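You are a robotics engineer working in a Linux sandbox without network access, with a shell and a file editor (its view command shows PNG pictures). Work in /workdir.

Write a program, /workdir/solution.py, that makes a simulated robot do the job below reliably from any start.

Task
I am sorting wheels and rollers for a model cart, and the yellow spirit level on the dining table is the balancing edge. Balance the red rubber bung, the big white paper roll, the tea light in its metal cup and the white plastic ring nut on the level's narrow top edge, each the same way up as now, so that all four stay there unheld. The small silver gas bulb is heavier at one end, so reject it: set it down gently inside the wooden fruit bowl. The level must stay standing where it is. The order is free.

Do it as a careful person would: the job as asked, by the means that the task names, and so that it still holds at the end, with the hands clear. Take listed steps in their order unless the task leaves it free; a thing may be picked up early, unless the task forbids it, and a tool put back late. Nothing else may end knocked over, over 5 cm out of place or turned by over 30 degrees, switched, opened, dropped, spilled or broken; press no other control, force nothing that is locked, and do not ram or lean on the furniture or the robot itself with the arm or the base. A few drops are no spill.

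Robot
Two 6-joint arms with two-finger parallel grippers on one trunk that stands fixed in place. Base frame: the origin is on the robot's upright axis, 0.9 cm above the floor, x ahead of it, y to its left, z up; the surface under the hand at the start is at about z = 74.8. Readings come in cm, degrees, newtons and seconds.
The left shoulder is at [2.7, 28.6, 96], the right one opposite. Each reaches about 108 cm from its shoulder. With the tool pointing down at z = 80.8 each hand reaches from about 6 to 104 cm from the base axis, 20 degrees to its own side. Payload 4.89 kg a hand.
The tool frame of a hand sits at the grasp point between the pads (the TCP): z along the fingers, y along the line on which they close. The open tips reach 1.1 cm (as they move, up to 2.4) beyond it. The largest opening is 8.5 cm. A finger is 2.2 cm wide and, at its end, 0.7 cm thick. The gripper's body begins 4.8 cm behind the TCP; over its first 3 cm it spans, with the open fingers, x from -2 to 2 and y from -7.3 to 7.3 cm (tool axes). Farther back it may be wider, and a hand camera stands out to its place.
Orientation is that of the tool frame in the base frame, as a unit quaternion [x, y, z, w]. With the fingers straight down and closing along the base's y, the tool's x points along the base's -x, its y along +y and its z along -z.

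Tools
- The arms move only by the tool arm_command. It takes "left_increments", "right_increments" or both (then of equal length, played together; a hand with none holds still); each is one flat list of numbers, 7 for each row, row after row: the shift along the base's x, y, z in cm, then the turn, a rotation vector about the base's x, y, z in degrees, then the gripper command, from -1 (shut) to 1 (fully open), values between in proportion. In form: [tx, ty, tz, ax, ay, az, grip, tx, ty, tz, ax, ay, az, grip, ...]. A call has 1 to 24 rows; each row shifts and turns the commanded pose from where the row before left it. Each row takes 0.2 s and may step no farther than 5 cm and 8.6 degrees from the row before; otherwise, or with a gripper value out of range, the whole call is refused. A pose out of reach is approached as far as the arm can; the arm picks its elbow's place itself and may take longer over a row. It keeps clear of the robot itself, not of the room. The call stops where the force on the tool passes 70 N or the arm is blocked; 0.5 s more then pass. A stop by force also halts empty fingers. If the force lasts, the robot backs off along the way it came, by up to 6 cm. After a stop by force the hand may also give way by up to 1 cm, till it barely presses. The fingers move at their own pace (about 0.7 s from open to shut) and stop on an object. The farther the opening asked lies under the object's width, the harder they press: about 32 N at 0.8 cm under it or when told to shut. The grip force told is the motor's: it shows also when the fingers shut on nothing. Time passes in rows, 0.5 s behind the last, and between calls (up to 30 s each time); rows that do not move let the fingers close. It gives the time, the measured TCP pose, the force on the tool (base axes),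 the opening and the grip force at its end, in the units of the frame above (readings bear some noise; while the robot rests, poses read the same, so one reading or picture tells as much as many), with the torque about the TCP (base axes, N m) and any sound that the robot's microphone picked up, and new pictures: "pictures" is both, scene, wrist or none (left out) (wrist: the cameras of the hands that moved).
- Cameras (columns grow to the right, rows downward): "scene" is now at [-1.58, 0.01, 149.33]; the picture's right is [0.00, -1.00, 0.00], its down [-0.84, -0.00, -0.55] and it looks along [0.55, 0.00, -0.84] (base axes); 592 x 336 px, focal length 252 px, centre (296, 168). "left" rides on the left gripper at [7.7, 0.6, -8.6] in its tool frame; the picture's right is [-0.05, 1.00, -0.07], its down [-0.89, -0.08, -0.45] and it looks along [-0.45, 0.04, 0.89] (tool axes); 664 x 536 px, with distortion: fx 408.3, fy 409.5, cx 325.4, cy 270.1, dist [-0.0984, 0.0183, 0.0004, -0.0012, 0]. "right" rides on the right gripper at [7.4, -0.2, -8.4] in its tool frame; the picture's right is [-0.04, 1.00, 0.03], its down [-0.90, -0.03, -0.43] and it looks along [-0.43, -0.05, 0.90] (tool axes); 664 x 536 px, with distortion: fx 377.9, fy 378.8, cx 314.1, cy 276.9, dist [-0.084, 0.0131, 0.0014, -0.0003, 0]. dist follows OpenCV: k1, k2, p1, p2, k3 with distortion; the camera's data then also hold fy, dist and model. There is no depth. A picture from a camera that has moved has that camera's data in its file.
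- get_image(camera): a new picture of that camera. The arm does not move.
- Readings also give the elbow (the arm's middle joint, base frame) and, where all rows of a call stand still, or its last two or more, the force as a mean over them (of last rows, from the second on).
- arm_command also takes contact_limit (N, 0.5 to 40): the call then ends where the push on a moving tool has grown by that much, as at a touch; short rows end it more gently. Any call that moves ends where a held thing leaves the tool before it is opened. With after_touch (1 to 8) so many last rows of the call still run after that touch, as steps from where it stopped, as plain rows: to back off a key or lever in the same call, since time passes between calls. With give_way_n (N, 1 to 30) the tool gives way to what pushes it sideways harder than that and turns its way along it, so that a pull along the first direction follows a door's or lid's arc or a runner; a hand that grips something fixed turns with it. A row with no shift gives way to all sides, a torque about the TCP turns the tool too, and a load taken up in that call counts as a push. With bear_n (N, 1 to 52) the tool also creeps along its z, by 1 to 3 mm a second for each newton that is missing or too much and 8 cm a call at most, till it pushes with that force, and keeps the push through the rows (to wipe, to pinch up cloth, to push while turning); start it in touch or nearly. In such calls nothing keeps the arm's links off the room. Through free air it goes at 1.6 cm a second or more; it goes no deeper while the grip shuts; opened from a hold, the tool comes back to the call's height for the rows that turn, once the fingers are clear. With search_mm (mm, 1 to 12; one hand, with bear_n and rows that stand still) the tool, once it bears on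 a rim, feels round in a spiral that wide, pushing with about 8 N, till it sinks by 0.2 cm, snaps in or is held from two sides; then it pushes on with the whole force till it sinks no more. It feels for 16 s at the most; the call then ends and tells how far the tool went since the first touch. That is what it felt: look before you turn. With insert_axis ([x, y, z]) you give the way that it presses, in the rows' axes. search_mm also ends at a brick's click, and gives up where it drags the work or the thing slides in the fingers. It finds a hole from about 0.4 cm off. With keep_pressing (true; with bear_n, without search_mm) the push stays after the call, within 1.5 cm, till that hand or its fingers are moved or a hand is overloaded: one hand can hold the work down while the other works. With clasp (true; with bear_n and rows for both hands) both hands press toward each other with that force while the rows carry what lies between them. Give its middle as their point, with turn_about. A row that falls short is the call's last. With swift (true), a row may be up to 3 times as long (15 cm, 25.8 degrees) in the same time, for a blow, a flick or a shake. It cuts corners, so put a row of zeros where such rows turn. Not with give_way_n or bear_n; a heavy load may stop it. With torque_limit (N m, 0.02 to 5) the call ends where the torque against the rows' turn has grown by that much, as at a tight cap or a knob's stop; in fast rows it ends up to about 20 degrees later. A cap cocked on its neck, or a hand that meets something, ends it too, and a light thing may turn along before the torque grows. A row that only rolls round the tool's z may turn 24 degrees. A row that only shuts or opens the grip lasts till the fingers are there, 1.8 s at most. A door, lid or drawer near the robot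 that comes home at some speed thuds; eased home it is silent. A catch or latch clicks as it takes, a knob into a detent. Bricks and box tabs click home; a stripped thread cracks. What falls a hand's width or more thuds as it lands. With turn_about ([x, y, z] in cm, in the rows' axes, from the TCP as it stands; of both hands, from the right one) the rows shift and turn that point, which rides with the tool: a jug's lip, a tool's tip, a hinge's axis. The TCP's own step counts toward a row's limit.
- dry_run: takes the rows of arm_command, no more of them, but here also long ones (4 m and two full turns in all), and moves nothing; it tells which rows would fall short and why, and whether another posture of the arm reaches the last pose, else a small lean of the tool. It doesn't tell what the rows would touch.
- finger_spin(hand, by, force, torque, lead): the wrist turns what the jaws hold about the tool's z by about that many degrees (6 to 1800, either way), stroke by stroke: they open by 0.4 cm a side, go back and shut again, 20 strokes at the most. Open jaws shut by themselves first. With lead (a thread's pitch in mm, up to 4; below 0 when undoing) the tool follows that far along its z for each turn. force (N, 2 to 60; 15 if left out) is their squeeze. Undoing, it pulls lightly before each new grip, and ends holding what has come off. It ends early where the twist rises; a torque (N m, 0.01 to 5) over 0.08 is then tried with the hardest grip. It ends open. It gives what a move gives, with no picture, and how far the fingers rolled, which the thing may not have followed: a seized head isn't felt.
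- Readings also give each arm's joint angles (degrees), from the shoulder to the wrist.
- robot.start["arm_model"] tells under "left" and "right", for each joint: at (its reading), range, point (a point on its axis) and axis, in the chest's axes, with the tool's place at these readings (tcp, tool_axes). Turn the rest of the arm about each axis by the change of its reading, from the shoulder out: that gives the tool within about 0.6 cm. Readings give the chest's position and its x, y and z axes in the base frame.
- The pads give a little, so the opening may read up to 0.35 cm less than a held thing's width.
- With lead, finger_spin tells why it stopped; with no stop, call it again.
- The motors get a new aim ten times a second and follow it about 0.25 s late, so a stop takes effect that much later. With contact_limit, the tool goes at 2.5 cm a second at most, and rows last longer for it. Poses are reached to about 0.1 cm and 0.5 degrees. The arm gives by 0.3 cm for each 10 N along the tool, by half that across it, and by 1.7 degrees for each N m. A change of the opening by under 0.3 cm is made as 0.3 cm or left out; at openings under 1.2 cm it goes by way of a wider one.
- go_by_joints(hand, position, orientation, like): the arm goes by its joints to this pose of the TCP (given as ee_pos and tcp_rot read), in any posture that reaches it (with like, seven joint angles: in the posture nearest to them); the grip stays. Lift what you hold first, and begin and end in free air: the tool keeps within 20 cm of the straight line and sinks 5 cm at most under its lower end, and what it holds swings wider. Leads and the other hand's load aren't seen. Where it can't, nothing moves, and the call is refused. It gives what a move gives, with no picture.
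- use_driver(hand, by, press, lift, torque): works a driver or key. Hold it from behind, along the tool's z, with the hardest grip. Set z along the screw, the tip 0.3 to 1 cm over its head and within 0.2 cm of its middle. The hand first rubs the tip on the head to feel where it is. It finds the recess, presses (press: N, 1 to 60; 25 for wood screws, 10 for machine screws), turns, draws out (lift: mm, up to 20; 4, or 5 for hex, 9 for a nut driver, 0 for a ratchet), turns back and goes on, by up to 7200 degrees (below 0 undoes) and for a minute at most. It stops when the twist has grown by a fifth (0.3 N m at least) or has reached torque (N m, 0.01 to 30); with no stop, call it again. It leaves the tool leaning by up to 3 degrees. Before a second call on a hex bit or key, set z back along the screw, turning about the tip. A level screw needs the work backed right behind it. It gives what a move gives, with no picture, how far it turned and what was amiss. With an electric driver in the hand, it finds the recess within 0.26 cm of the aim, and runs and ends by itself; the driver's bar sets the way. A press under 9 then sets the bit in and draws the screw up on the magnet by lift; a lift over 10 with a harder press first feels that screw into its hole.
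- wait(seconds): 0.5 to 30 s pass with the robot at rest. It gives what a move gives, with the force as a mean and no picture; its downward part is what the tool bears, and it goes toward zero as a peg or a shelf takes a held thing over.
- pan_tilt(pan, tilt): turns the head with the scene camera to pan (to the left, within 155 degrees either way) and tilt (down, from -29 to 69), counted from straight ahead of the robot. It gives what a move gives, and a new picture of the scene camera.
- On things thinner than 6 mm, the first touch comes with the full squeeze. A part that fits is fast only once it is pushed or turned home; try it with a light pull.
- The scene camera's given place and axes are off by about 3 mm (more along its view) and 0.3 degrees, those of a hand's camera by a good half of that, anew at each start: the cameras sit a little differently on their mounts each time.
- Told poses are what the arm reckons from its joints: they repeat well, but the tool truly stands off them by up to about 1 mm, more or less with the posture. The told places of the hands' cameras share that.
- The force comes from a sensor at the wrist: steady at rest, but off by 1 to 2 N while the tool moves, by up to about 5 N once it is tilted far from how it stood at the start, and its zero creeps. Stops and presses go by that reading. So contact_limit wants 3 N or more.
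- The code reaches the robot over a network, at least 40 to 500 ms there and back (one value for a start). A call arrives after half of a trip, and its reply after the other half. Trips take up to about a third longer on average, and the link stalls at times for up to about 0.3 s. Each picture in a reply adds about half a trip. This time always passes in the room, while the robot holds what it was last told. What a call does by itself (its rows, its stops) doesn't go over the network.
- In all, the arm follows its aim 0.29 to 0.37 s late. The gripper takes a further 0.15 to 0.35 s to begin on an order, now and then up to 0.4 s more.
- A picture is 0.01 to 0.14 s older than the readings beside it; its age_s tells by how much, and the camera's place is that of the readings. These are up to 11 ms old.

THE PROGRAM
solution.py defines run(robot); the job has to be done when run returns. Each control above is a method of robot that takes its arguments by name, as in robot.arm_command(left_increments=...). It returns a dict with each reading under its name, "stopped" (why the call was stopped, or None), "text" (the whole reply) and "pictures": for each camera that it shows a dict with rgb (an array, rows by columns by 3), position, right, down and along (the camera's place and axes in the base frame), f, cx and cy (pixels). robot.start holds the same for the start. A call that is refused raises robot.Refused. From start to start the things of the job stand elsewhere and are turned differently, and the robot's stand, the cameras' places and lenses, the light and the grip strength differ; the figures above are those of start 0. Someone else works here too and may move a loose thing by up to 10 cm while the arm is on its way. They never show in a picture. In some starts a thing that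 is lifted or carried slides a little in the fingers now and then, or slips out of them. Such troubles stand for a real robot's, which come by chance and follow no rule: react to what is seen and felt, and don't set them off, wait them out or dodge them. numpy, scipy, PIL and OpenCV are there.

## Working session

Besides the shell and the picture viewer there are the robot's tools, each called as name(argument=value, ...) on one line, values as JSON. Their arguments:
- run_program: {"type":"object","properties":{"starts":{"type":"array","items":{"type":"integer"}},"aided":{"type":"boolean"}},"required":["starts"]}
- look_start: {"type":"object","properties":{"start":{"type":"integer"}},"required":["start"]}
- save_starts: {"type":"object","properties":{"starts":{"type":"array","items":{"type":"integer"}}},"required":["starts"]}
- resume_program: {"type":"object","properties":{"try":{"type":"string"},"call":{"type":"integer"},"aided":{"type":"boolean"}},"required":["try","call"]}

Start 0 reads:
time_s: 0.0
left_ee_pos: [63.43, 14.03, 97.8]
left_tcp_rot: [0.0, 1.0, 0.0, 0.001]
left_force: [0.0, 0.0, 0.0]
left_moment: [0.0, 0.0, 0.0]
left_grip_width: 8.52
left_gripper_force: 0.0
left_joint angles: [13.9, 21.6, 0.0, 88.6, 110.3, 90.0, 13.8]
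left_elbow: [21.03, 37.61, 135.5]
right_ee_pos: [63.51, -32.08, 105.85]
right_tcp_rot: [0.0, 1.0, 0.0, 0.001]
right_force: [0.0, 0.0, 0.0]
right_moment: [0.0, 0.0, 0.0]
right_grip_width: 8.52
right_gripper_force: 0.3
right_joint angles: [-3.5, 11.3, 0.0, 89.9, 101.2, 90.0, -3.5]
right_elbow: [14.39, -41.8, 137.72]
chest position: [0.03, 0.01, 96.01]
chest axes: [[1.0, 0.0003, 0.0], [-0.0003, 1.0, 0.0], [0.0, 0.0, 1.0]]
head pan, tilt: [0.0, 56.8]
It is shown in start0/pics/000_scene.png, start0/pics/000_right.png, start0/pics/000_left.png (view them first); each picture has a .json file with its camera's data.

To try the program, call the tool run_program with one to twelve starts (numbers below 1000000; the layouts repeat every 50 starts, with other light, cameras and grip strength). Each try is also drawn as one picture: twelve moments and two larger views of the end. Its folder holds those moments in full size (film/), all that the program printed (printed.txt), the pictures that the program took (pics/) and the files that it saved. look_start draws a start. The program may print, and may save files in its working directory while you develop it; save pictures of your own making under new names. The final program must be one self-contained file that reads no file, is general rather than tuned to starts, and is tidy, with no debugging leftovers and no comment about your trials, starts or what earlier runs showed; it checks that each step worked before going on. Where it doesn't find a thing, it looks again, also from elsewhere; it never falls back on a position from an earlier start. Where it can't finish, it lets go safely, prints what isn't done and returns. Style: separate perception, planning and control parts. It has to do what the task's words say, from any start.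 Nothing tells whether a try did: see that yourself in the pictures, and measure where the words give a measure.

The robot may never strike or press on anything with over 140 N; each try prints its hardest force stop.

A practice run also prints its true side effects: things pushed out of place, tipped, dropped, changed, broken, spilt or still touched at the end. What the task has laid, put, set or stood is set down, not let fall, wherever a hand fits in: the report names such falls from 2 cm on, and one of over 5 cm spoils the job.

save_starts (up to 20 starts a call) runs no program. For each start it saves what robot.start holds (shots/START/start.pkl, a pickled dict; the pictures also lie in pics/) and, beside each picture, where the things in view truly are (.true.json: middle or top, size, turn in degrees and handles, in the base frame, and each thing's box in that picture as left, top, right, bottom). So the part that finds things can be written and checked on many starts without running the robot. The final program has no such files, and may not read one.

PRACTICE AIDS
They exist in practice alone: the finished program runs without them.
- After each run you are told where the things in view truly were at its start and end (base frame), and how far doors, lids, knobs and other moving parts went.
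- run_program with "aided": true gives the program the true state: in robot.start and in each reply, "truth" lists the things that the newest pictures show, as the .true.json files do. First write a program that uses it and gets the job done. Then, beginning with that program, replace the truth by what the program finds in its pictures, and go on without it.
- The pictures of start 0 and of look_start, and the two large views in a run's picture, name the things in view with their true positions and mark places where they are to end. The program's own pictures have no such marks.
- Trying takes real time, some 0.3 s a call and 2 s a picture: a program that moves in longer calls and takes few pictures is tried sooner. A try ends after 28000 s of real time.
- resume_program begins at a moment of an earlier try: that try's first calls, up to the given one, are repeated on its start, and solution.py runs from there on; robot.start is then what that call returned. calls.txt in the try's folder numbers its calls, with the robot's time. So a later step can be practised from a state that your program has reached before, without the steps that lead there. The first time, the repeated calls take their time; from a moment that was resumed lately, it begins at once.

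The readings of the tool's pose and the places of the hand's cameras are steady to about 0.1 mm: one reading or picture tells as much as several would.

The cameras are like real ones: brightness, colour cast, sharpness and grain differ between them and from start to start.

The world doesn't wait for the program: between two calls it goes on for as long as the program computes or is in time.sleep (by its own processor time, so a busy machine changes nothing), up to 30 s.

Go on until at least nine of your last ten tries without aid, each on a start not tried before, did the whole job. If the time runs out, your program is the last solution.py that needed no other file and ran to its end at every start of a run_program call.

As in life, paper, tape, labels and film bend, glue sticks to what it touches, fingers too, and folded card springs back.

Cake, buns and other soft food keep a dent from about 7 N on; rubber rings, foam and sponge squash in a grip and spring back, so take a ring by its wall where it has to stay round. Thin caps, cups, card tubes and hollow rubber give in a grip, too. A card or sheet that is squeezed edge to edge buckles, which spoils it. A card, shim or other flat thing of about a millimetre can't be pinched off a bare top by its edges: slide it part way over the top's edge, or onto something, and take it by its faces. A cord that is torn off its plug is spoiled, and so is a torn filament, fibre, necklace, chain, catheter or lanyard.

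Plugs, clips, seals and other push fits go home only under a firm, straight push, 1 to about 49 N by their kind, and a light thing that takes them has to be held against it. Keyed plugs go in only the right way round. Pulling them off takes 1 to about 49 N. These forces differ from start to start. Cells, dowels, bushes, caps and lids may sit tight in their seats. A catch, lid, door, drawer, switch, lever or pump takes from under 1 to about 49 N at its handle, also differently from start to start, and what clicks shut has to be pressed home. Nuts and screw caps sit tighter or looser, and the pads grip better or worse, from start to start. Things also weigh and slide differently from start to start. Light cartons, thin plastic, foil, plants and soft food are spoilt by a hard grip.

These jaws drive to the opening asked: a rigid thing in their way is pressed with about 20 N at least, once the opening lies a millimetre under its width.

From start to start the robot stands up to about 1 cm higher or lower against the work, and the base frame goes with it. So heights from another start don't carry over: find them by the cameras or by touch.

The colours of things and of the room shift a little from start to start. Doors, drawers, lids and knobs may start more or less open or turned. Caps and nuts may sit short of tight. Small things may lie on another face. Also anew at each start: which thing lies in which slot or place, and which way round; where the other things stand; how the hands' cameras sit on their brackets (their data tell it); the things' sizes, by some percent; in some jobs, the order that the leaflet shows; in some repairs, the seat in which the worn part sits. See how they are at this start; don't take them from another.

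```bash
cd /workdir; ls -laR . | head -50; cat start0/pics/*.json; nproc; python3 -c "import cv2, scipy, numpy; print(cv2.__version__, scipy.__version__, numpy.__version__)"; pip list 2>/dev/null
```

```text
.:
total 16
drwxr-xr-x  4 agent agent 4096 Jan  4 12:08 .
drwxr-xr-x 22 root  root  4096 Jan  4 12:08 ..
drwxr-xr-x  2 agent agent 4096 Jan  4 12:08 pics
drwxr-xr-x  3 agent agent 4096 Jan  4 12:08 start0

./pics:
total 8
drwxr-xr-x 2 agent agent 4096 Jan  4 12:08 .
drwxr-xr-x 4 agent agent 4096 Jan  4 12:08 ..

./start0:
total 12
drwxr-xr-x 3 agent agent 4096 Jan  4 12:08 .
drwxr-xr-x 4 agent agent 4096 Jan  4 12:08 ..
drwxr-xr-x 2 agent agent 4096 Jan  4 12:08 pics

./start0/pics:
total 1240
drwxr-xr-x 2 agent agent   4096 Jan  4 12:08 .
drwxr-xr-x 3 agent agent   4096 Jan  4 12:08 ..
-rw-r--r-- 1 agent agent    275 Jan  1  1970 000_left.json
-rw-r--r-- 1 agent agent 436366 Jan  1  1970 000_left.png
-rw-r--r-- 1 agent agent    277 Jan  1  1970 000_right.json
-rw-r--r-- 1 agent agent 466121 Jan  1  1970 000_right.png
-rw-r--r-- 1 agent agent    192 Jan  1  1970 000_scene.json
-rw-r--r-- 1 agent agent 343874 Jan  1  1970 000_scene.png
{"position": [55.73, 14.69, 106.31], "right": [0.0528, 0.9961, 0.0712], "down": [0.8902, -0.0792, 0.4487], "along": [0.4525, 0.0397, -0.8909], "f": 408.3, "cx": 325.4, "cy": 270.1, "fy": 409.5, "dist": [-0.0984, 0.0183, 0.0004, -0.0012, 0], "model": "radial", "age_s": 0.039}{"position": [56.05, -32.21, 114.32], "right": [0.0428, 0.9986, -0.0295], "down": [0.9005, -0.0258, 0.4339], "along": [0.4326, -0.0452, -0.9004], "f": 377.9, "cx": 314.1, "cy": 276.9, "fy": 378.8, "dist": [-0.084, 0.0131, 0.0014, -0.0003, 0], "model": "radial", "age_s": 0.027}{"position": [-1.58, 0.01, 149.33], "right": [0.0008, -1.0, 0.0], "down": [-0.8371, -0.0007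, -0.5471], "along": [0.5471, 0.0005, -0.8371], "f": 252.3, "cx": 296.0, "cy": 168.0, "age_s": 0.036}2
4.12.0 1.16.1 2.3.5
```

View /workdir/start0/pics/000_scene.png

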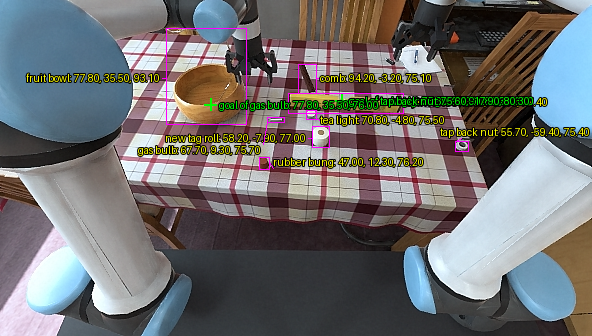

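View /workdir/start0/pics/000_right.png

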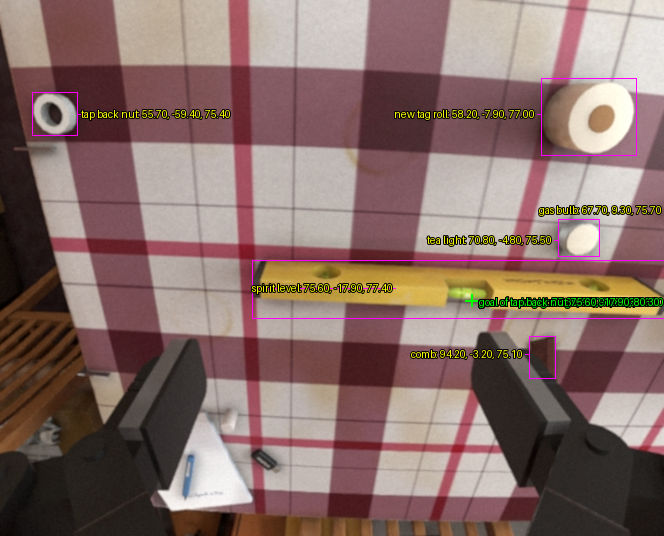

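View /workdir/start0/pics/000_left.png

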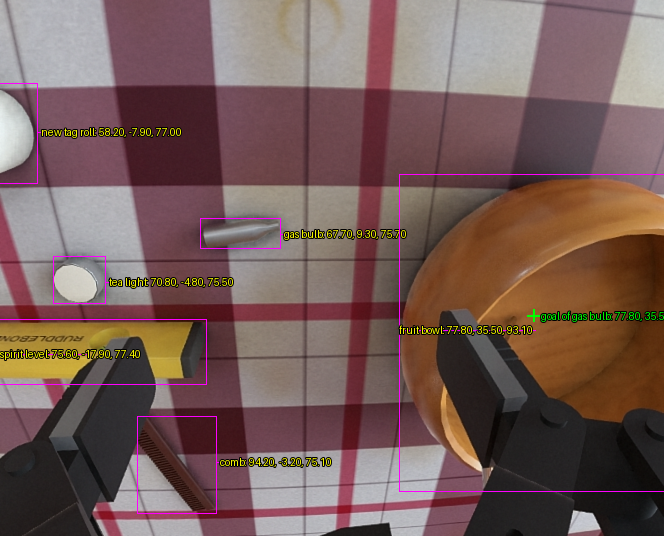

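save_starts(starts=[0,1,2,3,4,5,6,7,8,9,10,11,12,13,14,15,16,17,18,19])

```text
shots/0: start.pkl, pics/000_scene.true.json, pics/000_right.true.json, pics/000_left.true.json
shots/1: start.pkl, pics/000_scene.true.json, pics/000_right.true.json, pics/000_left.true.json
shots/2: start.pkl, pics/000_scene.true.json, pics/000_right.true.json, pics/000_left.true.json
shots/3: start.pkl, pics/000_scene.true.json, pics/000_right.true.json, pics/000_left.true.json
shots/4: start.pkl, pics/000_scene.true.json, pics/000_right.true.json, pics/000_left.true.json
shots/5: start.pkl, pics/000_scene.true.json, pics/000_right.true.json, pics/000_left.true.json
shots/6: start.pkl, pics/000_scene.true.json, pics/000_right.true.json, pics/000_left.true.json
shots/7: start.pkl, pics/000_scene.true.json, pics/000_right.true.json, pics/000_left.true.json
shots/8: start.pkl, pics/000_scene.true.json, pics/000_right.true.json, pics/000_left.true.json
shots/9: start.pkl, pics/000_scene.true.json, pics/000_right.true.json, pics/000_left.true.json
shots/10: start.pkl, pics/000_scene.true.json, pics/000_right.true.json, pics/000_left.true.json
shots/11: start.pkl, pics/000_scene.true.json, pics/000_right.true.json, pics/000_left.true.json
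shots/12: start.pkl, pics/000_scene.true.json, pics/000_right.true.json, pics/000_left.true.json
shots/13: start.pkl, pics/000_scene.true.json, pics/000_right.true.json, pics/000_left.true.json
shots/14: start.pkl, pics/000_scene.true.json, pics/000_right.true.json, pics/000_left.true.json
shots/15: start.pkl, pics/000_scene.true.json, pics/000_right.true.json, pics/000_left.true.json
shots/16: start.pkl, pics/000_scene.true.json, pics/000_right.true.json, pics/000_left.true.json
shots/17: start.pkl, pics/000_scene.true.json, pics/000_right.true.json, pics/000_left.true.json
shots/18: start.pkl, pics/000_scene.true.json, pics/000_right.true.json, pics/000_left.true.json
shots/19: start.pkl, pics/000_scene.true.json, pics/000_right.true.json, pics/000_left.true.json
```

```bash
cd /workdir; ls -R shots/0; cat shots/0/pics/*.true.json; python3 -c "
import pickle
d=pickle.load(open('shots/0/start.pkl','rb'))
for k,v in d.items():
    if k=='pictures':
        for c,p in v.items(): print(c,{a:(b if a!='rgb' else (b.shape,b.dtype)) for a,b in p.items()})
    else: print(k,repr(v))
"
```

```text
shots/0:
pics
start.pkl

shots/0/pics:
000_left.json
000_left.png
000_left.true.json
000_right.json
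000_right.png
000_right.true.json
000_scene.json
000_scene.png
000_scene.true.json
{"time_s": 0.0, "things": [{"name": "rubber bung", "centre": [47.0, 12.3, 76.2], "size": [3.6, 3.6, 2.8], "yaw": 60.0, "tilt": 0, "foot_top_z": [74.8, 77.6]}, {"name": "spirit level", "centre": [75.6, -17.9, 77.4], "size": [45.0, 2.2, 5.2], "yaw": -95.0, "tilt": 0, "foot_top_z": [74.8, 80.0], "box": [-30, 319, 206, 384]}, {"name": "new tag roll", "centre": [58.2, -7.9, 77.0], "size": [6.0, 6.0, 4.5], "yaw": -50.0, "tilt": 0, "foot_top_z": [74.8, 79.3], "box": [-29, 83, 37, 183]}, {"name": "tea light", "centre": [70.8, -4.8, 75.5], "size": [3.8, 3.8, 1.5], "yaw": 79.0, "tilt": 0, "foot_top_z": [74.8, 76.3], "box": [53, 256, 105, 303]}, {"name": "tap back nut", "centre": [55.7, -59.4, 75.4], "size": [3.8, 3.3, 1.2], "yaw": 172.0, "tilt": 0, "foot_top_z": [74.8, 76.0]}, {"name": "gas bulb", "centre": [67.7, 9.3, 75.7], "size": [1.7, 6.4, 1.8], "yaw": -175.0, "tilt": 0, "foot_top_z": [74.8, 76.6], "box": [200, 218, 280, 248]}, {"name": "fruit bowl", "top": [77.8, 35.5, 76.0], "size": [17.6, 17.6], "yaw": -78.0}, {"name": "fruit bowl", "centre": [77.8, 35.5, 93.1], "size": [27.4, 26.7, 36.7], "yaw": -78.0, "tilt": 0, "foot_top_z": [74.8, 111.5], "box": [399, 174, 677, 491]}, {"name": "comb", "centre": [94.2, -3.2, 75.1], "size": [20.0, 3.0, 0.6], "yaw": 14.0, "tilt": 3, "foot_top_z": [74.7, 75.5], "box": [137, 416, 216, 513]}]}{"time_s": 0.0, "things": [{"name": "rubber bung", "centre": [47.0, 12.3, 76.2], "size": [3.6, 3.6, 2.8], "yaw": 60.0, "tilt": 0, "foot_top_z": [74.8, 77.6]}, {"name": "spirit level", "centre": [75.6, -17.9, 77.4], "size": [45.0, 2.2, 5.2], "yaw": -95.0, "tilt": 0, "foot_top_z": [74.8, 80.0], "box": [252, 260, 669, 318]}, {"name": "new tag roll", "centre": [58.2, -7.9, 77.0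], "size": [6.0, 6.0, 4.5], "yaw": -50.0, "tilt": 0, "foot_top_z": [74.8, 79.3], "box": [541, 78, 636, 155]}, {"name": "tea light", "centre": [70.8, -4.8, 75.5], "size": [3.8, 3.8, 1.5], "yaw": 79.0, "tilt": 0, "foot_top_z": [74.8, 76.3], "box": [558, 219, 599, 256]}, {"name": "tap back nut", "centre": [55.7, -59.4, 75.4], "size": [3.8, 3.3, 1.2], "yaw": 172.0, "tilt": 0, "foot_top_z": [74.8, 76.0], "box": [32, 92, 77, 135]}, {"name": "gas bulb", "centre": [67.7, 9.3, 75.7], "size": [1.7, 6.4, 1.8], "yaw": -175.0, "tilt": 0, "foot_top_z": [74.8, 76.6], "box": [677, 205, 680, 218]}, {"name": "fruit bowl", "top": [77.8, 35.5, 76.0], "size": [17.6, 17.6], "yaw": -78.0}, {"name": "fruit bowl", "centre": [77.8, 35.5, 93.1], "size": [27.4, 26.7, 36.7], "yaw": -78.0, "tilt": 0, "foot_top_z": [74.8, 111.5]}, {"name": "comb", "centre": [94.2, -3.2, 75.1], "size": [20.0, 3.0, 0.6], "yaw": 14.0, "tilt": 3, "foot_top_z": [74.7, 75.5], "box": [529, 336, 555, 378]}]}{"time_s": 0.0, "things": [{"name": "rubber bung", "centre": [47.0, 12.3, 76.2], "size": [3.6, 3.6, 2.8], "yaw": 60.0, "tilt": 0, "foot_top_z": [74.8, 77.6], "box": [259, 157, 269, 169]}, {"name": "spirit level", "centre": [75.6, -17.9, 77.4], "size": [45.0, 2.2, 5.2], "yaw": -95.0, "tilt": 0, "foot_top_z": [74.8, 80.0], "box": [288, 93, 403, 113]}, {"name": "new tag roll", "centre": [58.2, -7.9, 77.0], "size": [6.0, 6.0, 4.5], "yaw": -50.0, "tilt": 0, "foot_top_z": [74.8, 79.3], "box": [312, 126, 329, 147]}, {"name": "tea light", "centre": [70.8, -4.8, 75.5], "size": [3.8, 3.8, 1.5], "yaw": 79.0, "tilt": 0, "foot_top_z": [74.8, 76.3], "box": [306, 110, 316, 119]}, {"name": "tap back nut", "centre": [55.7, -59.4, 75.4], "size": [3.8, 3.3, 1.2], "yaw": 172.0, "tilt": 0, "foot_top_z": [74.8, 76.0], "box": [455, 141, 468, 151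]}, {"name": "gas bulb", "centre": [67.7, 9.3, 75.7], "size": [1.7, 6.4, 1.8], "yaw": -175.0, "tilt": 0, "foot_top_z": [74.8, 76.6], "box": [267, 117, 284, 122]}, {"name": "fruit bowl", "top": [77.8, 35.5, 76.0], "size": [17.6, 17.6], "yaw": -78.0}, {"name": "fruit bowl", "centre": [77.8, 35.5, 93.1], "size": [27.4, 26.7, 36.7], "yaw": -78.0, "tilt": 0, "foot_top_z": [74.8, 111.5], "box": [166, 28, 246, 124]}, {"name": "comb", "centre": [94.2, -3.2, 75.1], "size": [20.0, 3.0, 0.6], "yaw": 14.0, "tilt": 3, "foot_top_z": [74.7, 75.5], "box": [298, 64, 316, 93]}]}stopped None
text 'time_s: 0.0\nleft_ee_pos: [63.43, 14.03, 97.8]\nleft_tcp_rot: [0.0, 1.0, 0.0, 0.001]\nleft_force: [0.0, 0.0, 0.0]\nleft_moment: [0.0, 0.0, 0.0]\nleft_grip_width: 8.52\nleft_gripper_force: 0.0\nleft_joint angles: [13.9, 21.6, 0.0, 88.6, 110.3, 90.0, 13.8]\nleft_elbow: [21.03, 37.61, 135.5]\nright_ee_pos: [63.51, -32.08, 105.85]\nright_tcp_rot: [0.0, 1.0, 0.0, 0.001]\nright_force: [0.0, 0.0, 0.0]\nright_moment: [0.0, 0.0, 0.0]\nright_grip_width: 8.52\nright_gripper_force: 0.3\nright_joint angles: [-3.5, 11.3, 0.0, 89.9, 101.2, 90.0, -3.5]\nright_elbow: [14.39, -41.8, 137.72]\nchest position: [0.03, 0.01, 96.01]\nchest axes: [[1.0, 0.0003, 0.0], [-0.0003, 1.0, 0.0], [0.0, 0.0, 1.0]]\nhead pan, tilt: [0.0, 56.8]'
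time_s 0.0
left_ee_pos [63.43, 14.03, 97.8]
left_tcp_rot [0.0, 1.0, 0.0, 0.001]
left_force [0.0, 0.0, 0.0]
left_moment [0.0, 0.0, 0.0]
left_grip_width 8.52
left_gripper_force 0.0
left_joint angles [13.9, 21.6, 0.0, 88.6, 110.3, 90.0, 13.8]
left_elbow [21.03, 37.61, 135.5]
right_ee_pos [63.51, -32.08, 105.85]
right_tcp_rot [0.0, 1.0, 0.0, 0.001]
right_force [0.0, 0.0, 0.0]
right_moment [0.0, 0.0, 0.0]
right_grip_width 8.52
right_gripper_force 0.3
right_joint angles [-3.5, 11.3, 0.0, 89.9, 101.2, 90.0, -3.5]
right_elbow [14.39, -41.8, 137.72]
chest position [0.03, 0.01, 96.01]
chest axes [[1.0, 0.0003, 0.0], [-0.0003, 1.0, 0.0], [0.0, 0.0, 1.0]]
head pan, tilt [0.0, 56.8]
scene {'position': array([-1.5800e+00,  1.0000e-02,  1.4933e+02]), 'right': array([ 8.e-04, -1.e+00,  0.e+00]), 'down': array([-8.371e-01, -7.000e-04, -5.471e-01]), 'along': array([ 5.471e-01,  5.000e-04, -8.371e-01]), 'f': 252.3, 'cx': 296.0, 'cy': 168.0, 'age_s': 0.036, 'rgb': ((336, 592, 3), dtype('uint8'))}
right {'position': array([ 56.05, -32.21, 114.32]), 'right': array([ 0.0428,  0.9986, -0.0295]), 'down': array([ 0.9005, -0.0258,  0.4339]), 'along': array([ 0.4326, -0.0452, -0.9004]), 'f': 377.9, 'cx': 314.1, 'cy': 276.9, 'fy': 378.8, 'dist': array([-0.084 ,  0.0131,  0.0014, -0.0003,  0.    ]), 'model': 'radial', 'age_s': 0.027, 'rgb': ((536, 664, 3), dtype('uint8'))}
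left {'position': array([ 55.73,  14.69, 106.31]), 'right': array([0.0528, 0.9961, 0.0712]), 'down': array([ 0.8902, -0.0792,  0.4487]), 'along': array([ 0.4525,  0.0397, -0.8909]), 'f': 408.3, 'cx': 325.4, 'cy': 270.1, 'fy': 409.5, 'dist': array([-0.0984,  0.0183,  0.0004, -0.0012,  0.    ]), 'model': 'radial', 'age_s': 0.039, 'rgb': ((536, 664, 3), dtype('uint8'))}
arm_model {'left': {'at': [13.88, 21.61, 0.0, 88.59, 110.27, 90.04, 13.83], 'range': [[-170.0, 170.0], [-95.0, 112.0], [0.0, 0.0], [2.0, 164.0], [-66.0, 273.0], [-170.0, 170.0], [-175.0, 175.0]], 'point': [[6.0, 42.0, 0.0], [2.69, 28.6, 0.0], [2.69, 28.6, 0.0], [21.03, 37.56, 39.51], [56.74, 28.74, 25.98], [53.69, 16.41, 25.98], [63.42, 14.01, 15.99]], 'axis': [[0.0, 0.0, -1.0], [0.2399, 0.9708, 0.0], [0.0, 0.0, 0.0], [0.2399, 0.9708, 0.0], [-0.2399, -0.9708, 0.0], [0.9708, -0.2399, 0.0012], [-0.0014, -0.0003, 1.0]], 'slides': [False, False, False, False, False, False, False], 'tcp': [63.44, 14.02, 1.78], 'tool_axes': [[-1.0, 0.0009, -0.0014], [0.0009, 1.0, 0.0003], [0.0014, 0.0003, -1.0]]}, 'right': {'at': [-3.52, 11.29, 0.0, 89.9, 101.25, 89.99, -3.52], 'range': [[-170.0, 170.0], [-95.0, 112.0], [0.0, 0.0], [2.0, 164.0], [-66.0, 273.0], [-170.0, 170.0], [-175.0, 175.0]], 'point': [[6.0, -42.0, 0.0], [6.85, -28.23, 0.0], [6.85, -28.23, 0.0], [14.35, -41.81, 41.68], [52.73, -44.17, 34.07], [53.51, -31.5, 34.07], [63.5, -32.11, 24.08]], 'axis': [[0.0, 0.0, 1.0], [0.0614, 0.9981, 0.0], [0.0, 0.0, 0.0], [0.0614, 0.9981, 0.0], [-0.0614, -0.9981, 0.0], [-0.9981, 0.0614, -0.0009], [0.001, 0.0002, -1.0]], 'slides': [False, False, False, False, False, False, False], 'tcp': [63.51, -32.11, 9.87], 'tool_axes': [[-1.0, 0.0001, -0.001], [0.0001, 1.0, 0.0002], [0.001, 0.0002, -1.0]]}}
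```

```bash
cd /workdir; cat > dump.py <<'E'
import json,pickle,sys,os
for s in sorted(int(x) for x in os.listdir('shots')):
    d=pickle.load(open(f'shots/{s}/start.pkl','rb'))
    print('==',s,d['left_ee_pos'],d['right_ee_pos'],d['left_tcp_rot'],d['right_tcp_rot'],d['head pan, tilt'],d['chest position'], d['pictures']['scene']['f'])
    seen={}
    for c in ['scene','left','right']:
        for t in json.load(open(f'shots/{s}/pics/000_{c}.true.json'))['things']:
            seen[(t['name'],'top' in t)]=t
    for k,t in seen.items():
        print('   ',t['name'],t.get('centre',t.get('top')),t['size'],t['yaw'],t.get('tilt'),t.get('foot_top_z'))
E
python3 dump.py
python3 -c "
import cv2,numpy as np,pickle
for k in range(0,20,6):
    ims=[pickle.load(open(f'shots/{s}/start.pkl','rb'))['pictures']['scene']['rgb'][:260,:,::-1] for s in range(k,min(k+6,20))]
    ims=[cv2.resize(i,None,fx=1.6,fy=1.6,interpolation=cv2.INTER_CUBIC) for i in ims]
    cv2.imwrite(f'/tmp/m{k}.png',np.vstack([np.hstack(ims[i:i+2]) for i in range(0,len(ims),2)]))
"
```

```text
== 0 [63.43, 14.03, 97.8] [63.51, -32.08, 105.85] [0.0, 1.0, 0.0, 0.001] [0.0, 1.0, 0.0, 0.001] [0.0, 56.8] [0.03, 0.01, 96.01] 252.3
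    rubber bung [47.0, 12.3, 76.2] [3.6, 3.6, 2.8] 60.0 0 [74.8, 77.6]
    spirit level [75.6, -17.9, 77.4] [45.0, 2.2, 5.2] -95.0 0 [74.8, 80.0]
    new tag roll [58.2, -7.9, 77.0] [6.0, 6.0, 4.5] -50.0 0 [74.8, 79.3]
    tea light [70.8, -4.8, 75.5] [3.8, 3.8, 1.5] 79.0 0 [74.8, 76.3]
    tap back nut [55.7, -59.4, 75.4] [3.8, 3.3, 1.2] 172.0 0 [74.8, 76.0]
    gas bulb [67.7, 9.3, 75.7] [1.7, 6.4, 1.8] -175.0 0 [74.8, 76.6]
    fruit bowl [77.8, 35.5, 76.0] [17.6, 17.6] -78.0 None None
    fruit bowl [77.8, 35.5, 93.1] [27.4, 26.7, 36.7] -78.0 0 [74.8, 111.5]
    comb [94.2, -3.2, 75.1] [20.0, 3.0, 0.6] 14.0 3 [74.7, 75.5]
== 1 [55.09, 10.3, 100.85] [62.63, -47.97, 98.76] [0.001, 1.0, 0.0, 0.0] [0.001, 1.0, 0.001, 0.001] [-9.7, 51.4] [0.0, -0.0, 96.0] 226.7
    rubber bung [40.6, 13.1, 77.0] [3.6, 3.6, 2.8] -6.0 0 [75.6, 78.4]
    spirit level [73.2, -27.5, 78.2] [45.0, 2.2, 5.2] 87.0 0 [75.6, 80.8]
    new tag roll [62.1, -7.2, 77.9] [6.0, 6.0, 4.5] -10.0 0 [75.6, 80.1]
    tea light [46.8, -12.1, 76.4] [3.8, 3.8, 1.5] -40.0 0 [75.6, 77.1]
    tap back nut [54.3, -33.3, 76.2] [3.8, 3.3, 1.2] 85.0 0 [75.6, 76.8]
    gas bulb [61.1, 8.6, 76.5] [1.7, 6.4, 1.8] 115.0 0 [75.6, 77.4]
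    fruit bowl [72.8, 32.3, 76.8] [17.6, 17.6] -40.0 None None
    fruit bowl [72.8, 32.3, 94.0] [27.4, 26.7, 36.7] -40.0 0 [75.6, 112.3]
    lip balm [92.8, -47.1, 77.1] [1.8, 1.8, 3.0] -100.0 0 [75.6, 78.6]
    comb [92.2, 7.4, 75.9] [20.0, 3.0, 0.6] -73.0 3 [75.5, 76.3]
== 2 [59.27, 17.93, 105.63] [57.76, -34.91, 104.28] [0.001, 1.0, 0.0, 0.001] [0.0, 1.0, 0.0, 0.0] [-11.0, 62.7] [0.0, -0.01, 96.01] 216.0
    rubber bung [36.5, -0.2, 76.9] [3.6, 3.6, 2.8] -177.0 0 [75.5, 78.3]
    spirit level [67.0, -14.9, 78.1] [45.0, 2.2, 5.2] -97.0 0 [75.5, 80.7]
    new tag roll [56.1, -34.4, 77.8] [6.0, 6.0, 4.5] 133.0 0 [75.5, 80.0]
    tea light [41.5, -16.2, 76.3] [3.8, 3.8, 1.5] 33.0 0 [75.5, 77.0]
    tap back nut [64.8, -43.2, 76.1] [3.8, 3.3, 1.2] -11.0 0 [75.5, 76.7]
    gas bulb [39.7, 23.6, 76.4] [1.7, 6.4, 1.8] -178.0 0 [75.5, 77.3]
    fruit bowl [71.6, 33.5, 76.7] [17.6, 17.6] -59.0 None None
    fruit bowl [71.6, 33.5, 93.9] [27.4, 26.7, 36.7] -59.0 0 [75.5, 112.2]
    comb [84.1, 9.9, 75.8] [20.0, 3.0, 0.6] -59.0 3 [75.4, 76.2]
    lip balm [88.1, -38.4, 77.0] [1.8, 1.8, 3.0] -48.0 0 [75.5, 78.5]
    memory stick [91.5, -42.3, 76.0] [5.5, 2.0, 1.0] 17.0 0 [75.5, 76.5]
== 3 [52.45, 19.79, 101.93] [66.13, -30.07, 103.69] [-0.001, 1.0, 0.0, 0.0] [0.0, 1.0, 0.0, 0.0] [7.5, 41.0] [0.01, -0.0, 96.0] 204.5
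    rubber bung [46.9, 13.0, 76.4] [3.6, 3.6, 2.8] -74.0 0 [75.0, 77.8]
    spirit level [69.3, -13.5, 77.6] [45.0, 2.2, 5.2] -93.0 0 [75.0, 80.2]
    new tag roll [59.2, 13.0, 77.3] [6.0, 6.0, 4.5] 136.0 0 [75.0, 79.5]
    tea light [63.0, -32.6, 75.8] [3.8, 3.8, 1.5] 129.0 0 [75.0, 76.5]
    tap back nut [58.8, -50.3, 75.6] [3.8, 3.3, 1.2] -62.0 0 [75.0, 76.2]
    gas bulb [67.3, 15.9, 75.9] [1.7, 6.4, 1.8] -6.0 0 [75.0, 76.8]
    fruit bowl [71.1, 41.2, 76.2] [17.6, 17.6] -61.0 None None
    fruit bowl [71.1, 41.2, 93.4] [27.4, 26.7, 36.7] -61.0 0 [75.0, 111.7]
    lip balm [97.1, -32.7, 76.5] [1.8, 1.8, 3.0] -83.0 0 [75.0, 78.0]
    comb [88.1, 15.1, 75.3] [20.0, 3.0, 0.6] -52.0 3 [75.0, 75.7]
== 4 [57.52, 24.13, 109.24] [58.76, -35.49, 108.43] [0.001, 1.0, 0.0, 0.0] [0.001, 1.0, 0.0, 0.001] [13.4, 54.3] [0.01, -0.0, 96.01] 224.1
    rubber bung [50.5, 19.7, 77.7] [3.6, 3.6, 2.8] -43.0 0 [76.3, 79.1]
    spirit level [72.0, -12.6, 78.9] [45.0, 2.2, 5.2] -95.0 0 [76.3, 81.5]
    new tag roll [61.4, -15.0, 78.5] [6.0, 6.0, 4.5] 56.0 0 [76.3, 80.8]
    tea light [42.6, -16.2, 77.0] [3.8, 3.8, 1.5] -2.0 0 [76.3, 77.8]
    tap back nut [46.8, -30.6, 76.9] [3.8, 3.3, 1.2] -162.0 0 [76.3, 77.5]
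    gas bulb [44.4, 28.7, 77.2] [1.7, 6.4, 1.8] 158.0 0 [76.3, 78.1]
    fruit bowl [73.9, 35.5, 77.5] [17.6, 17.6] -49.0 None None
    fruit bowl [73.9, 35.5, 94.6] [27.4, 26.7, 36.7] -49.0 0 [76.3, 112.9]
    lip balm [89.7, -43.8, 77.8] [1.8, 1.8, 3.0] -40.0 0 [76.3, 79.3]
== 5 [55.47, 8.23, 107.38] [59.71, -31.44, 107.49] [0.0, 1.0, 0.0, 0.0] [0.0, 1.0, 0.0, -0.001] [-13.0, 49.9] [-0.01, -0.02, 96.0] 201.5
    rubber bung [73.1, 10.2, 77.1] [3.6, 3.6, 2.8] 131.0 0 [75.7, 78.5]
    spirit level [70.8, -21.0, 78.3] [45.0, 2.2, 5.2] -96.0 0 [75.7, 80.9]
    new tag roll [59.9, -2.6, 78.0] [6.0, 6.0, 4.5] 86.0 0 [75.7, 80.2]
    tea light [49.2, -41.6, 76.5] [3.8, 3.8, 1.5] 45.0 0 [75.7, 77.2]
    tap back nut [37.7, -39.6, 76.3] [3.8, 3.3, 1.2] 124.0 0 [75.7, 76.9]
    gas bulb [65.9, 9.7, 76.6] [1.7, 6.4, 1.8] 167.0 0 [75.7, 77.5]
    fruit bowl [77.5, 31.3, 76.9] [17.6, 17.6] -44.0 None None
    fruit bowl [77.5, 31.3, 94.1] [27.4, 26.7, 36.7] -44.0 0 [75.7, 112.4]
== 6 [58.74, 14.66, 99.48] [57.56, -32.24, 97.21] [0.0, 1.0, 0.0, 0.0] [0.001, 1.0, 0.0, 0.0] [-1.7, 47.9] [0.01, 0.0, 96.01] 268.7
    rubber bung [61.8, 13.9, 76.3] [3.6, 3.6, 2.8] -16.0 0 [74.9, 77.7]
    spirit level [69.8, -29.6, 77.5] [45.0, 2.2, 5.2] -99.0 0 [74.9, 80.1]
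    new tag roll [48.5, -5.7, 77.2] [6.0, 6.0, 4.5] 37.0 0 [74.9, 79.4]
    tea light [40.2, -32.1, 75.7] [3.8, 3.8, 1.5] -30.0 0 [74.9, 76.4]
    tap back nut [48.5, -25.3, 75.5] [3.8, 3.3, 1.2] -123.0 0 [74.9, 76.1]
    gas bulb [66.6, 6.1, 75.8] [1.7, 6.4, 1.8] -48.0 0 [74.9, 76.7]
    fruit bowl [77.2, 36.1, 76.1] [17.6, 17.6] -46.0 None None
    fruit bowl [77.2, 36.1, 93.3] [27.4, 26.7, 36.7] -46.0 0 [74.9, 111.6]
    lip balm [90.1, -43.9, 76.4] [1.8, 1.8, 3.0] -73.0 0 [74.9, 77.9]
    comb [87.9, -0.2, 75.2] [20.0, 3.0, 0.6] 23.0 3 [74.9, 75.6]
== 7 [60.55, 16.7, 107.13] [65.62, -34.31, 102.75] [0.0, 1.0, 0.0, 0.001] [0.002, 1.0, 0.001, 0.0] [11.7, 46.7] [0.01, 0.01, 96.0] 276.9
    rubber bung [37.4, -4.0, 77.1] [3.6, 3.6, 2.8] 106.0 0 [75.7, 78.5]
    spirit level [69.9, -18.1, 78.3] [45.0, 2.2, 5.2] 88.0 0 [75.7, 80.9]
    new tag roll [63.3, -7.2, 77.9] [6.0, 6.0, 4.5] -72.0 0 [75.7, 80.2]
    tea light [56.5, -37.5, 76.4] [3.8, 3.8, 1.5] 22.0 0 [75.7, 77.2]
    tap back nut [53.9, -15.3, 76.3] [3.8, 3.3, 1.2] -72.0 0 [75.7, 76.9]
    gas bulb [48.3, 13.8, 76.6] [1.7, 6.4, 1.8] -86.0 0 [75.7, 77.5]
    fruit bowl [72.3, 39.7, 76.9] [17.6, 17.6] -54.0 None None
    fruit bowl [72.3, 39.7, 94.0] [27.4, 26.7, 36.7] -54.0 0 [75.7, 112.3]
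    lip balm [93.1, -38.3, 77.2] [1.8, 1.8, 3.0] -103.0 0 [75.7, 78.7]
    comb [83.6, 7.7, 75.9] [20.0, 3.0, 0.6] -40.0 3 [75.6, 76.3]
== 8 [54.42, 13.37, 103.57] [67.82, -36.15, 107.17] [0.0, 1.0, 0.0, 0.0] [0.0, 1.0, 0.0, 0.0] [-1.1, 55.7] [0.02, -0.01, 96.0] 214.7
    rubber bung [67.8, -12.2, 76.7] [3.6, 3.6, 2.8] -86.0 0 [75.3, 78.1]
    spirit level [77.1, -10.1, 77.9] [45.0, 2.2, 5.2] -86.0 0 [75.3, 80.5]
    new tag roll [47.0, -4.1, 77.6] [6.0, 6.0, 4.5] -71.0 0 [75.3, 79.8]
    tea light [72.4, -37.5, 76.1] [3.8, 3.8, 1.5] -86.0 0 [75.3, 76.8]
    tap back nut [66.9, -32.5, 75.9] [3.8, 3.3, 1.2] -137.0 0 [75.3, 76.5]
    gas bulb [56.1, -0.6, 76.2] [1.7, 6.4, 1.8] -23.0 0 [75.3, 77.1]
    fruit bowl [55.4, 40.7, 76.5] [17.6, 17.6] 139.0 None None
    fruit bowl [55.4, 40.7, 93.7] [27.4, 26.7, 36.7] 139.0 0 [75.3, 112.0]
    lip balm [97.7, -33.8, 76.8] [1.8, 1.8, 3.0] -132.0 0 [75.3, 78.3]
    comb [89.3, 17.7, 75.6] [20.0, 3.0, 0.6] -21.0 3 [75.3, 76.0]
== 9 [67.16, 15.61, 99.07] [60.01, -38.88, 102.55] [0.0, 1.0, 0.0, 0.0] [-0.001, 1.0, 0.0, 0.0] [11.6, 44.7] [0.0, 0.01, 95.99] 230.8
    rubber bung [35.4, -0.9, 77.2] [3.6, 3.6, 2.8] 140.0 0 [75.8, 78.6]
    spirit level [64.5, -18.5, 78.4] [45.0, 2.2, 5.2] -93.0 0 [75.8, 81.0]
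    new tag roll [46.3, 0.5, 78.1] [6.0, 6.0, 4.5] -99.0 0 [75.8, 80.3]
    tea light [53.0, -17.0, 76.6] [3.8, 3.8, 1.5] -80.0 0 [75.8, 77.3]
    tap back nut [71.9, -41.7, 76.4] [3.8, 3.3, 1.2] 2.0 0 [75.8, 77.0]
    gas bulb [40.2, 31.3, 76.7] [1.7, 6.4, 1.8] -151.0 0 [75.8, 77.6]
    fruit bowl [68.7, 34.1, 77.0] [17.6, 17.6] -72.0 None None
    fruit bowl [68.7, 34.1, 94.1] [27.4, 26.7, 36.7] -72.0 0 [75.8, 112.5]
    comb [79.7, 3.9, 76.1] [20.0, 3.0, 0.6] -80.0 3 [75.7, 76.5]
    lip balm [89.9, -38.6, 77.3] [1.8, 1.8, 3.0] -76.0 0 [75.8, 78.8]
== 10 [58.56, 22.71, 102.05] [52.02, -36.81, 105.44] [0.0, 1.0, 0.0, -0.001] [0.001, 1.0, 0.0, 0.0] [7.5, 57.5] [0.0, -0.01, 96.01] 265.7
    rubber bung [46.1, -6.4, 76.2] [3.6, 3.6, 2.8] -51.0 0 [74.8, 77.6]
    spirit level [69.3, -14.4, 77.4] [45.0, 2.2, 5.2] -92.0 0 [74.8, 80.0]
    new tag roll [38.1, 5.1, 77.1] [6.0, 6.0, 4.5] 38.0 0 [74.8, 79.3]
    tea light [36.1, -17.1, 75.6] [3.8, 3.8, 1.5] 128.0 0 [74.8, 76.3]
    tap back nut [71.3, -42.2, 75.4] [3.8, 3.3, 1.2] -88.0 0 [74.8, 76.0]
    gas bulb [50.0, 4.8, 75.7] [1.7, 6.4, 1.8] -110.0 0 [74.8, 76.6]
    fruit bowl [55.6, 40.4, 76.0] [17.6, 17.6] 13.0 None None
    fruit bowl [55.6, 40.4, 93.2] [27.4, 26.7, 36.7] 13.0 0 [74.8, 111.5]
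    comb [89.9, 10.6, 75.1] [20.0, 3.0, 0.6] -71.0 3 [74.7, 75.5]
== 11 [51.26, 22.66, 107.23] [65.8, -41.63, 108.94] [0.0, 1.0, 0.0, -0.001] [0.0, 1.0, 0.0, 0.0] [-5.8, 50.6] [-0.01, -0.01, 95.98] 265.9
    rubber bung [37.7, -2.5, 77.4] [3.6, 3.6, 2.8] -73.0 0 [76.0, 78.8]
    spirit level [68.1, -10.6, 78.6] [45.0, 2.2, 5.2] -72.0 0 [76.0, 81.2]
    new tag roll [51.1, -2.6, 78.3] [6.0, 6.0, 4.5] -92.0 0 [76.0, 80.5]
    tea light [55.3, -11.2, 76.8] [3.8, 3.8, 1.5] 146.0 0 [76.0, 77.5]
    tap back nut [78.7, -35.8, 76.6] [3.8, 3.3, 1.2] -91.0 0 [76.0, 77.2]
    gas bulb [52.0, 14.4, 76.9] [1.7, 6.4, 1.8] 92.0 0 [76.0, 77.8]
    fruit bowl [55.7, 36.1, 77.2] [17.6, 17.6] 81.0 None None
    fruit bowl [55.7, 36.1, 94.4] [27.4, 26.7, 36.7] 81.0 0 [76.0, 112.7]
    lip balm [94.5, -27.4, 77.5] [1.8, 1.8, 3.0] -62.0 0 [76.0, 79.0]
== 12 [50.81, 23.64, 107.81] [53.34, -17.29, 100.98] [0.001, 1.0, 0.001, 0.0] [0.0, 1.0, 0.0, 0.001] [17.5, 44.0] [0.0, 0.01, 95.98] 205.1
    rubber bung [70.8, 0.3, 77.7] [3.6, 3.6, 2.8] -151.0 0 [76.3, 79.1]
    spirit level [77.6, -1.3, 78.9] [45.0, 2.2, 5.2] -85.0 0 [76.3, 81.5]
    new tag roll [53.5, -12.7, 78.6] [6.0, 6.0, 4.5] 150.0 0 [76.3, 80.8]
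    tea light [57.2, 8.5, 77.1] [3.8, 3.8, 1.5] 162.0 0 [76.3, 77.8]
    tap back nut [44.8, -22.7, 76.9] [3.8, 3.3, 1.2] 126.0 0 [76.3, 77.5]
    gas bulb [44.0, 44.0, 77.2] [1.7, 6.4, 1.8] 14.0 0 [76.3, 78.1]
    fruit bowl [72.5, 51.0, 77.5] [17.6, 17.6] -54.0 None None
    fruit bowl [72.5, 51.0, 94.6] [27.4, 26.7, 36.7] -54.0 0 [76.3, 113.0]
== 13 [67.36, 32.36, 98.49] [60.12, -19.06, 107.09] [0.0, 1.0, 0.0, 0.0] [0.0, 1.0, 0.0, 0.0] [5.1, 55.7] [-0.01, 0.01, 95.98] 275.5
    rubber bung [51.2, 5.2, 76.2] [3.6, 3.6, 2.8] -167.0 0 [74.8, 77.6]
    spirit level [77.6, -0.4, 77.4] [45.0, 2.2, 5.2] -84.0 0 [74.8, 80.0]
    new tag roll [69.5, -15.5, 77.0] [6.0, 6.0, 4.5] -136.0 0 [74.8, 79.3]
    tea light [65.7, 10.8, 75.5] [3.8, 3.8, 1.5] -68.0 0 [74.8, 76.3]
    tap back nut [54.6, -0.6, 75.4] [3.8, 3.3, 1.2] -83.0 0 [74.8, 76.0]
    gas bulb [41.0, 8.5, 75.7] [1.7, 6.4, 1.8] -101.0 0 [74.8, 76.6]
    fruit bowl [58.7, 44.7, 76.0] [17.6, 17.6] 102.0 None None
    fruit bowl [58.7, 44.7, 93.1] [27.4, 26.7, 36.7] 102.0 0 [74.8, 111.4]
    comb [92.8, 25.3, 75.0] [20.0, 3.0, 0.6] 37.0 3 [74.7, 75.4]
== 14 [55.67, 6.84, 108.48] [60.17, -40.11, 101.07] [0.0, 1.0, 0.0, 0.0] [0.0, 1.0, -0.001, 0.0] [-8.4, 47.9] [-0.0, 0.0, 95.99] 256.2
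    rubber bung [58.0, -6.6, 77.8] [3.6, 3.6, 2.8] -117.0 0 [76.4, 79.2]
    spirit level [74.1, -19.6, 79.0] [45.0, 2.2, 5.2] -93.0 0 [76.4, 81.6]
    new tag roll [47.3, -14.4, 78.7] [6.0, 6.0, 4.5] -42.0 0 [76.4, 80.9]
    tea light [53.7, -32.5, 77.2] [3.8, 3.8, 1.5] -120.0 0 [76.4, 77.9]
    tap back nut [52.1, -50.0, 77.0] [3.8, 3.3, 1.2] -31.0 0 [76.4, 77.6]
    gas bulb [47.4, 18.9, 77.3] [1.7, 6.4, 1.8] -8.0 0 [76.4, 78.2]
    fruit bowl [63.1, 41.6, 77.6] [17.6, 17.6] -28.0 None None
    lip balm [91.0, -47.3, 77.9] [1.8, 1.8, 3.0] -58.0 0 [76.4, 79.4]
== 15 [53.67, 16.08, 106.27] [53.13, -17.9, 106.44] [0.001, 1.0, 0.0, 0.0] [0.0, 1.0, 0.0, 0.0] [-8.2, 41.8] [0.0, -0.0, 95.99] 230.1
    rubber bung [72.4, 18.6, 76.5] [3.6, 3.6, 2.8] 126.0 0 [75.1, 77.9]
    spirit level [77.8, -9.2, 77.7] [45.0, 2.2, 5.2] -89.0 0 [75.1, 80.3]
    new tag roll [43.7, -2.7, 77.4] [6.0, 6.0, 4.5] -97.0 0 [75.1, 79.6]
    tea light [52.6, -16.0, 75.9] [3.8, 3.8, 1.5] 127.0 0 [75.1, 76.6]
    tap back nut [43.7, -40.3, 75.7] [3.8, 3.3, 1.2] -75.0 0 [75.1, 76.3]
    gas bulb [47.3, 20.7, 76.0] [1.7, 6.4, 1.8] 21.0 0 [75.1, 76.9]
    fruit bowl [74.1, 42.1, 76.3] [17.6, 17.6] -66.0 None None
    fruit bowl [74.1, 42.1, 93.5] [27.4, 26.7, 36.7] -66.0 0 [75.1, 111.8]
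== 16 [62.3, 25.84, 101.78] [62.35, -27.42, 107.59] [0.0, 1.0, 0.0, 0.0] [0.0, 1.0, 0.0, 0.0] [3.3, 53.5] [0.0, -0.0, 96.01] 269.6
    rubber bung [71.2, -13.6, 77.3] [3.6, 3.6, 2.8] 11.0 0 [75.9, 78.7]
    spirit level [76.5, -14.3, 78.5] [45.0, 2.2, 5.2] -94.0 0 [75.9, 81.1]
    new tag roll [55.4, 12.2, 78.1] [6.0, 6.0, 4.5] 126.0 0 [75.9, 80.4]
    tea light [67.9, 0.5, 76.6] [3.8, 3.8, 1.5] -97.0 0 [75.9, 77.4]
    tap back nut [65.0, -18.6, 76.5] [3.8, 3.3, 1.2] -139.0 0 [75.9, 77.1]
    gas bulb [51.0, 26.5, 76.8] [1.7, 6.4, 1.8] 131.0 0 [75.9, 77.7]
    fruit bowl [79.4, 35.6, 77.1] [17.6, 17.6] -63.0 None None
    fruit bowl [79.4, 35.6, 94.2] [27.4, 26.7, 36.7] -63.0 0 [75.9, 112.6]
    comb [86.9, 7.7, 76.2] [20.0, 3.0, 0.6] -42.0 3 [75.8, 76.6]
== 17 [52.93, 18.33, 101.75] [67.22, -32.76, 102.4] [0.0, 1.0, 0.0, -0.001] [0.001, 1.0, 0.0, 0.001] [16.5, 61.1] [-0.01, -0.0, 96.0] 269.7
    rubber bung [38.2, 18.4, 76.5] [3.6, 3.6, 2.8] -61.0 0 [75.1, 77.9]
    spirit level [65.2, -9.5, 77.7] [45.0, 2.2, 5.2] -102.0 0 [75.1, 80.3]
    new tag roll [32.7, -3.5, 77.3] [6.0, 6.0, 4.5] -10.0 0 [75.1, 79.6]
    tea light [30.6, -14.6, 75.8] [3.8, 3.8, 1.5] 79.0 0 [75.1, 76.6]
    tap back nut [45.8, -21.4, 75.7] [3.8, 3.3, 1.2] -10.0 0 [75.1, 76.3]
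    gas bulb [35.1, 27.5, 76.0] [1.7, 6.4, 1.8] -17.0 0 [75.1, 76.9]
    fruit bowl [56.1, 45.2, 76.3] [17.6, 17.6] -100.0 None None
    lip balm [84.4, -43.5, 76.6] [1.8, 1.8, 3.0] -94.0 0 [75.1, 78.1]
    fruit bowl [56.1, 45.2, 93.4] [27.4, 26.7, 36.7] -100.0 0 [75.1, 111.8]
    memory stick [99.3, -44.5, 75.6] [5.5, 2.0, 1.0] 7.0 0 [75.1, 76.1]
== 18 [67.25, 32.47, 104.82] [71.2, -31.3, 102.36] [0.0, 1.0, 0.0, 0.0] [0.001, 1.0, 0.0, 0.0] [0.0, 56.0] [-0.0, -0.01, 95.99] 220.4
    rubber bung [45.8, 16.0, 76.3] [3.6, 3.6, 2.8] 77.0 0 [74.9, 77.7]
    spirit level [71.6, -6.6, 77.5] [45.0, 2.2, 5.2] -88.0 0 [74.9, 80.1]
    new tag roll [63.9, -19.0, 77.2] [6.0, 6.0, 4.5] 167.0 0 [74.9, 79.4]
    tea light [36.2, -20.3, 75.7] [3.8, 3.8, 1.5] -139.0 0 [74.9, 76.4]
    tap back nut [44.3, -21.3, 75.5] [3.8, 3.3, 1.2] 42.0 0 [74.9, 76.1]
    gas bulb [39.3, 25.2, 75.8] [1.7, 6.4, 1.8] -95.0 0 [74.9, 76.7]
    fruit bowl [53.7, 49.5, 76.1] [17.6, 17.6] 173.0 None None
    fruit bowl [53.7, 49.5, 93.3] [27.4, 26.7, 36.7] 173.0 0 [74.9, 111.6]
    lip balm [93.5, -31.7, 76.4] [1.8, 1.8, 3.0] -89.0 0 [74.9, 77.9]
    memory stick [100.4, -27.2, 75.4] [5.5, 2.0, 1.0] -22.0 0 [74.9, 75.9]
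    comb [87.0, 9.8, 75.2] [20.0, 3.0, 0.6] -14.0 3 [74.8, 75.6]
    notepad [103.7, -40.5, 75.3] [15.0, 21.0, 0.8] -75.0 0 [74.9, 75.7]
    pen [106.1, -40.5, 76.3] [12.0, 1.1, 1.1] -14.0 0 [75.7, 76.8]
== 19 [51.42, 22.33, 106.2] [63.41, -32.13, 107.14] [0.0, 1.0, 0.0, 0.0] [0.001, 1.0, 0.0, 0.0] [21.0, 48.2] [0.01, 0.01, 96.0] 248.9
    rubber bung [81.4, 22.1, 77.9] [3.6, 3.6, 2.8] 162.0 0 [76.5, 79.3]
    spirit level [71.7, -8.2, 79.1] [45.0, 2.2, 5.2] -85.0 0 [76.5, 81.7]
    new tag roll [53.9, -22.4, 78.7] [6.0, 6.0, 4.5] 70.0 0 [76.5, 81.0]
    tea light [76.8, -1.7, 77.2] [3.8, 3.8, 1.5] 102.0 0 [76.5, 78.0]
    tap back nut [42.4, -21.3, 77.1] [3.8, 3.3, 1.2] 172.0 0 [76.5, 77.7]
    gas bulb [49.2, 15.1, 77.4] [1.7, 6.4, 1.8] -36.0 0 [76.5, 78.3]
    fruit bowl [62.7, 44.7, 77.7] [17.6, 17.6] 87.0 None None
    fruit bowl [62.7, 44.7, 94.8] [27.4, 26.7, 36.7] 87.0 0 [76.5, 113.2]
```

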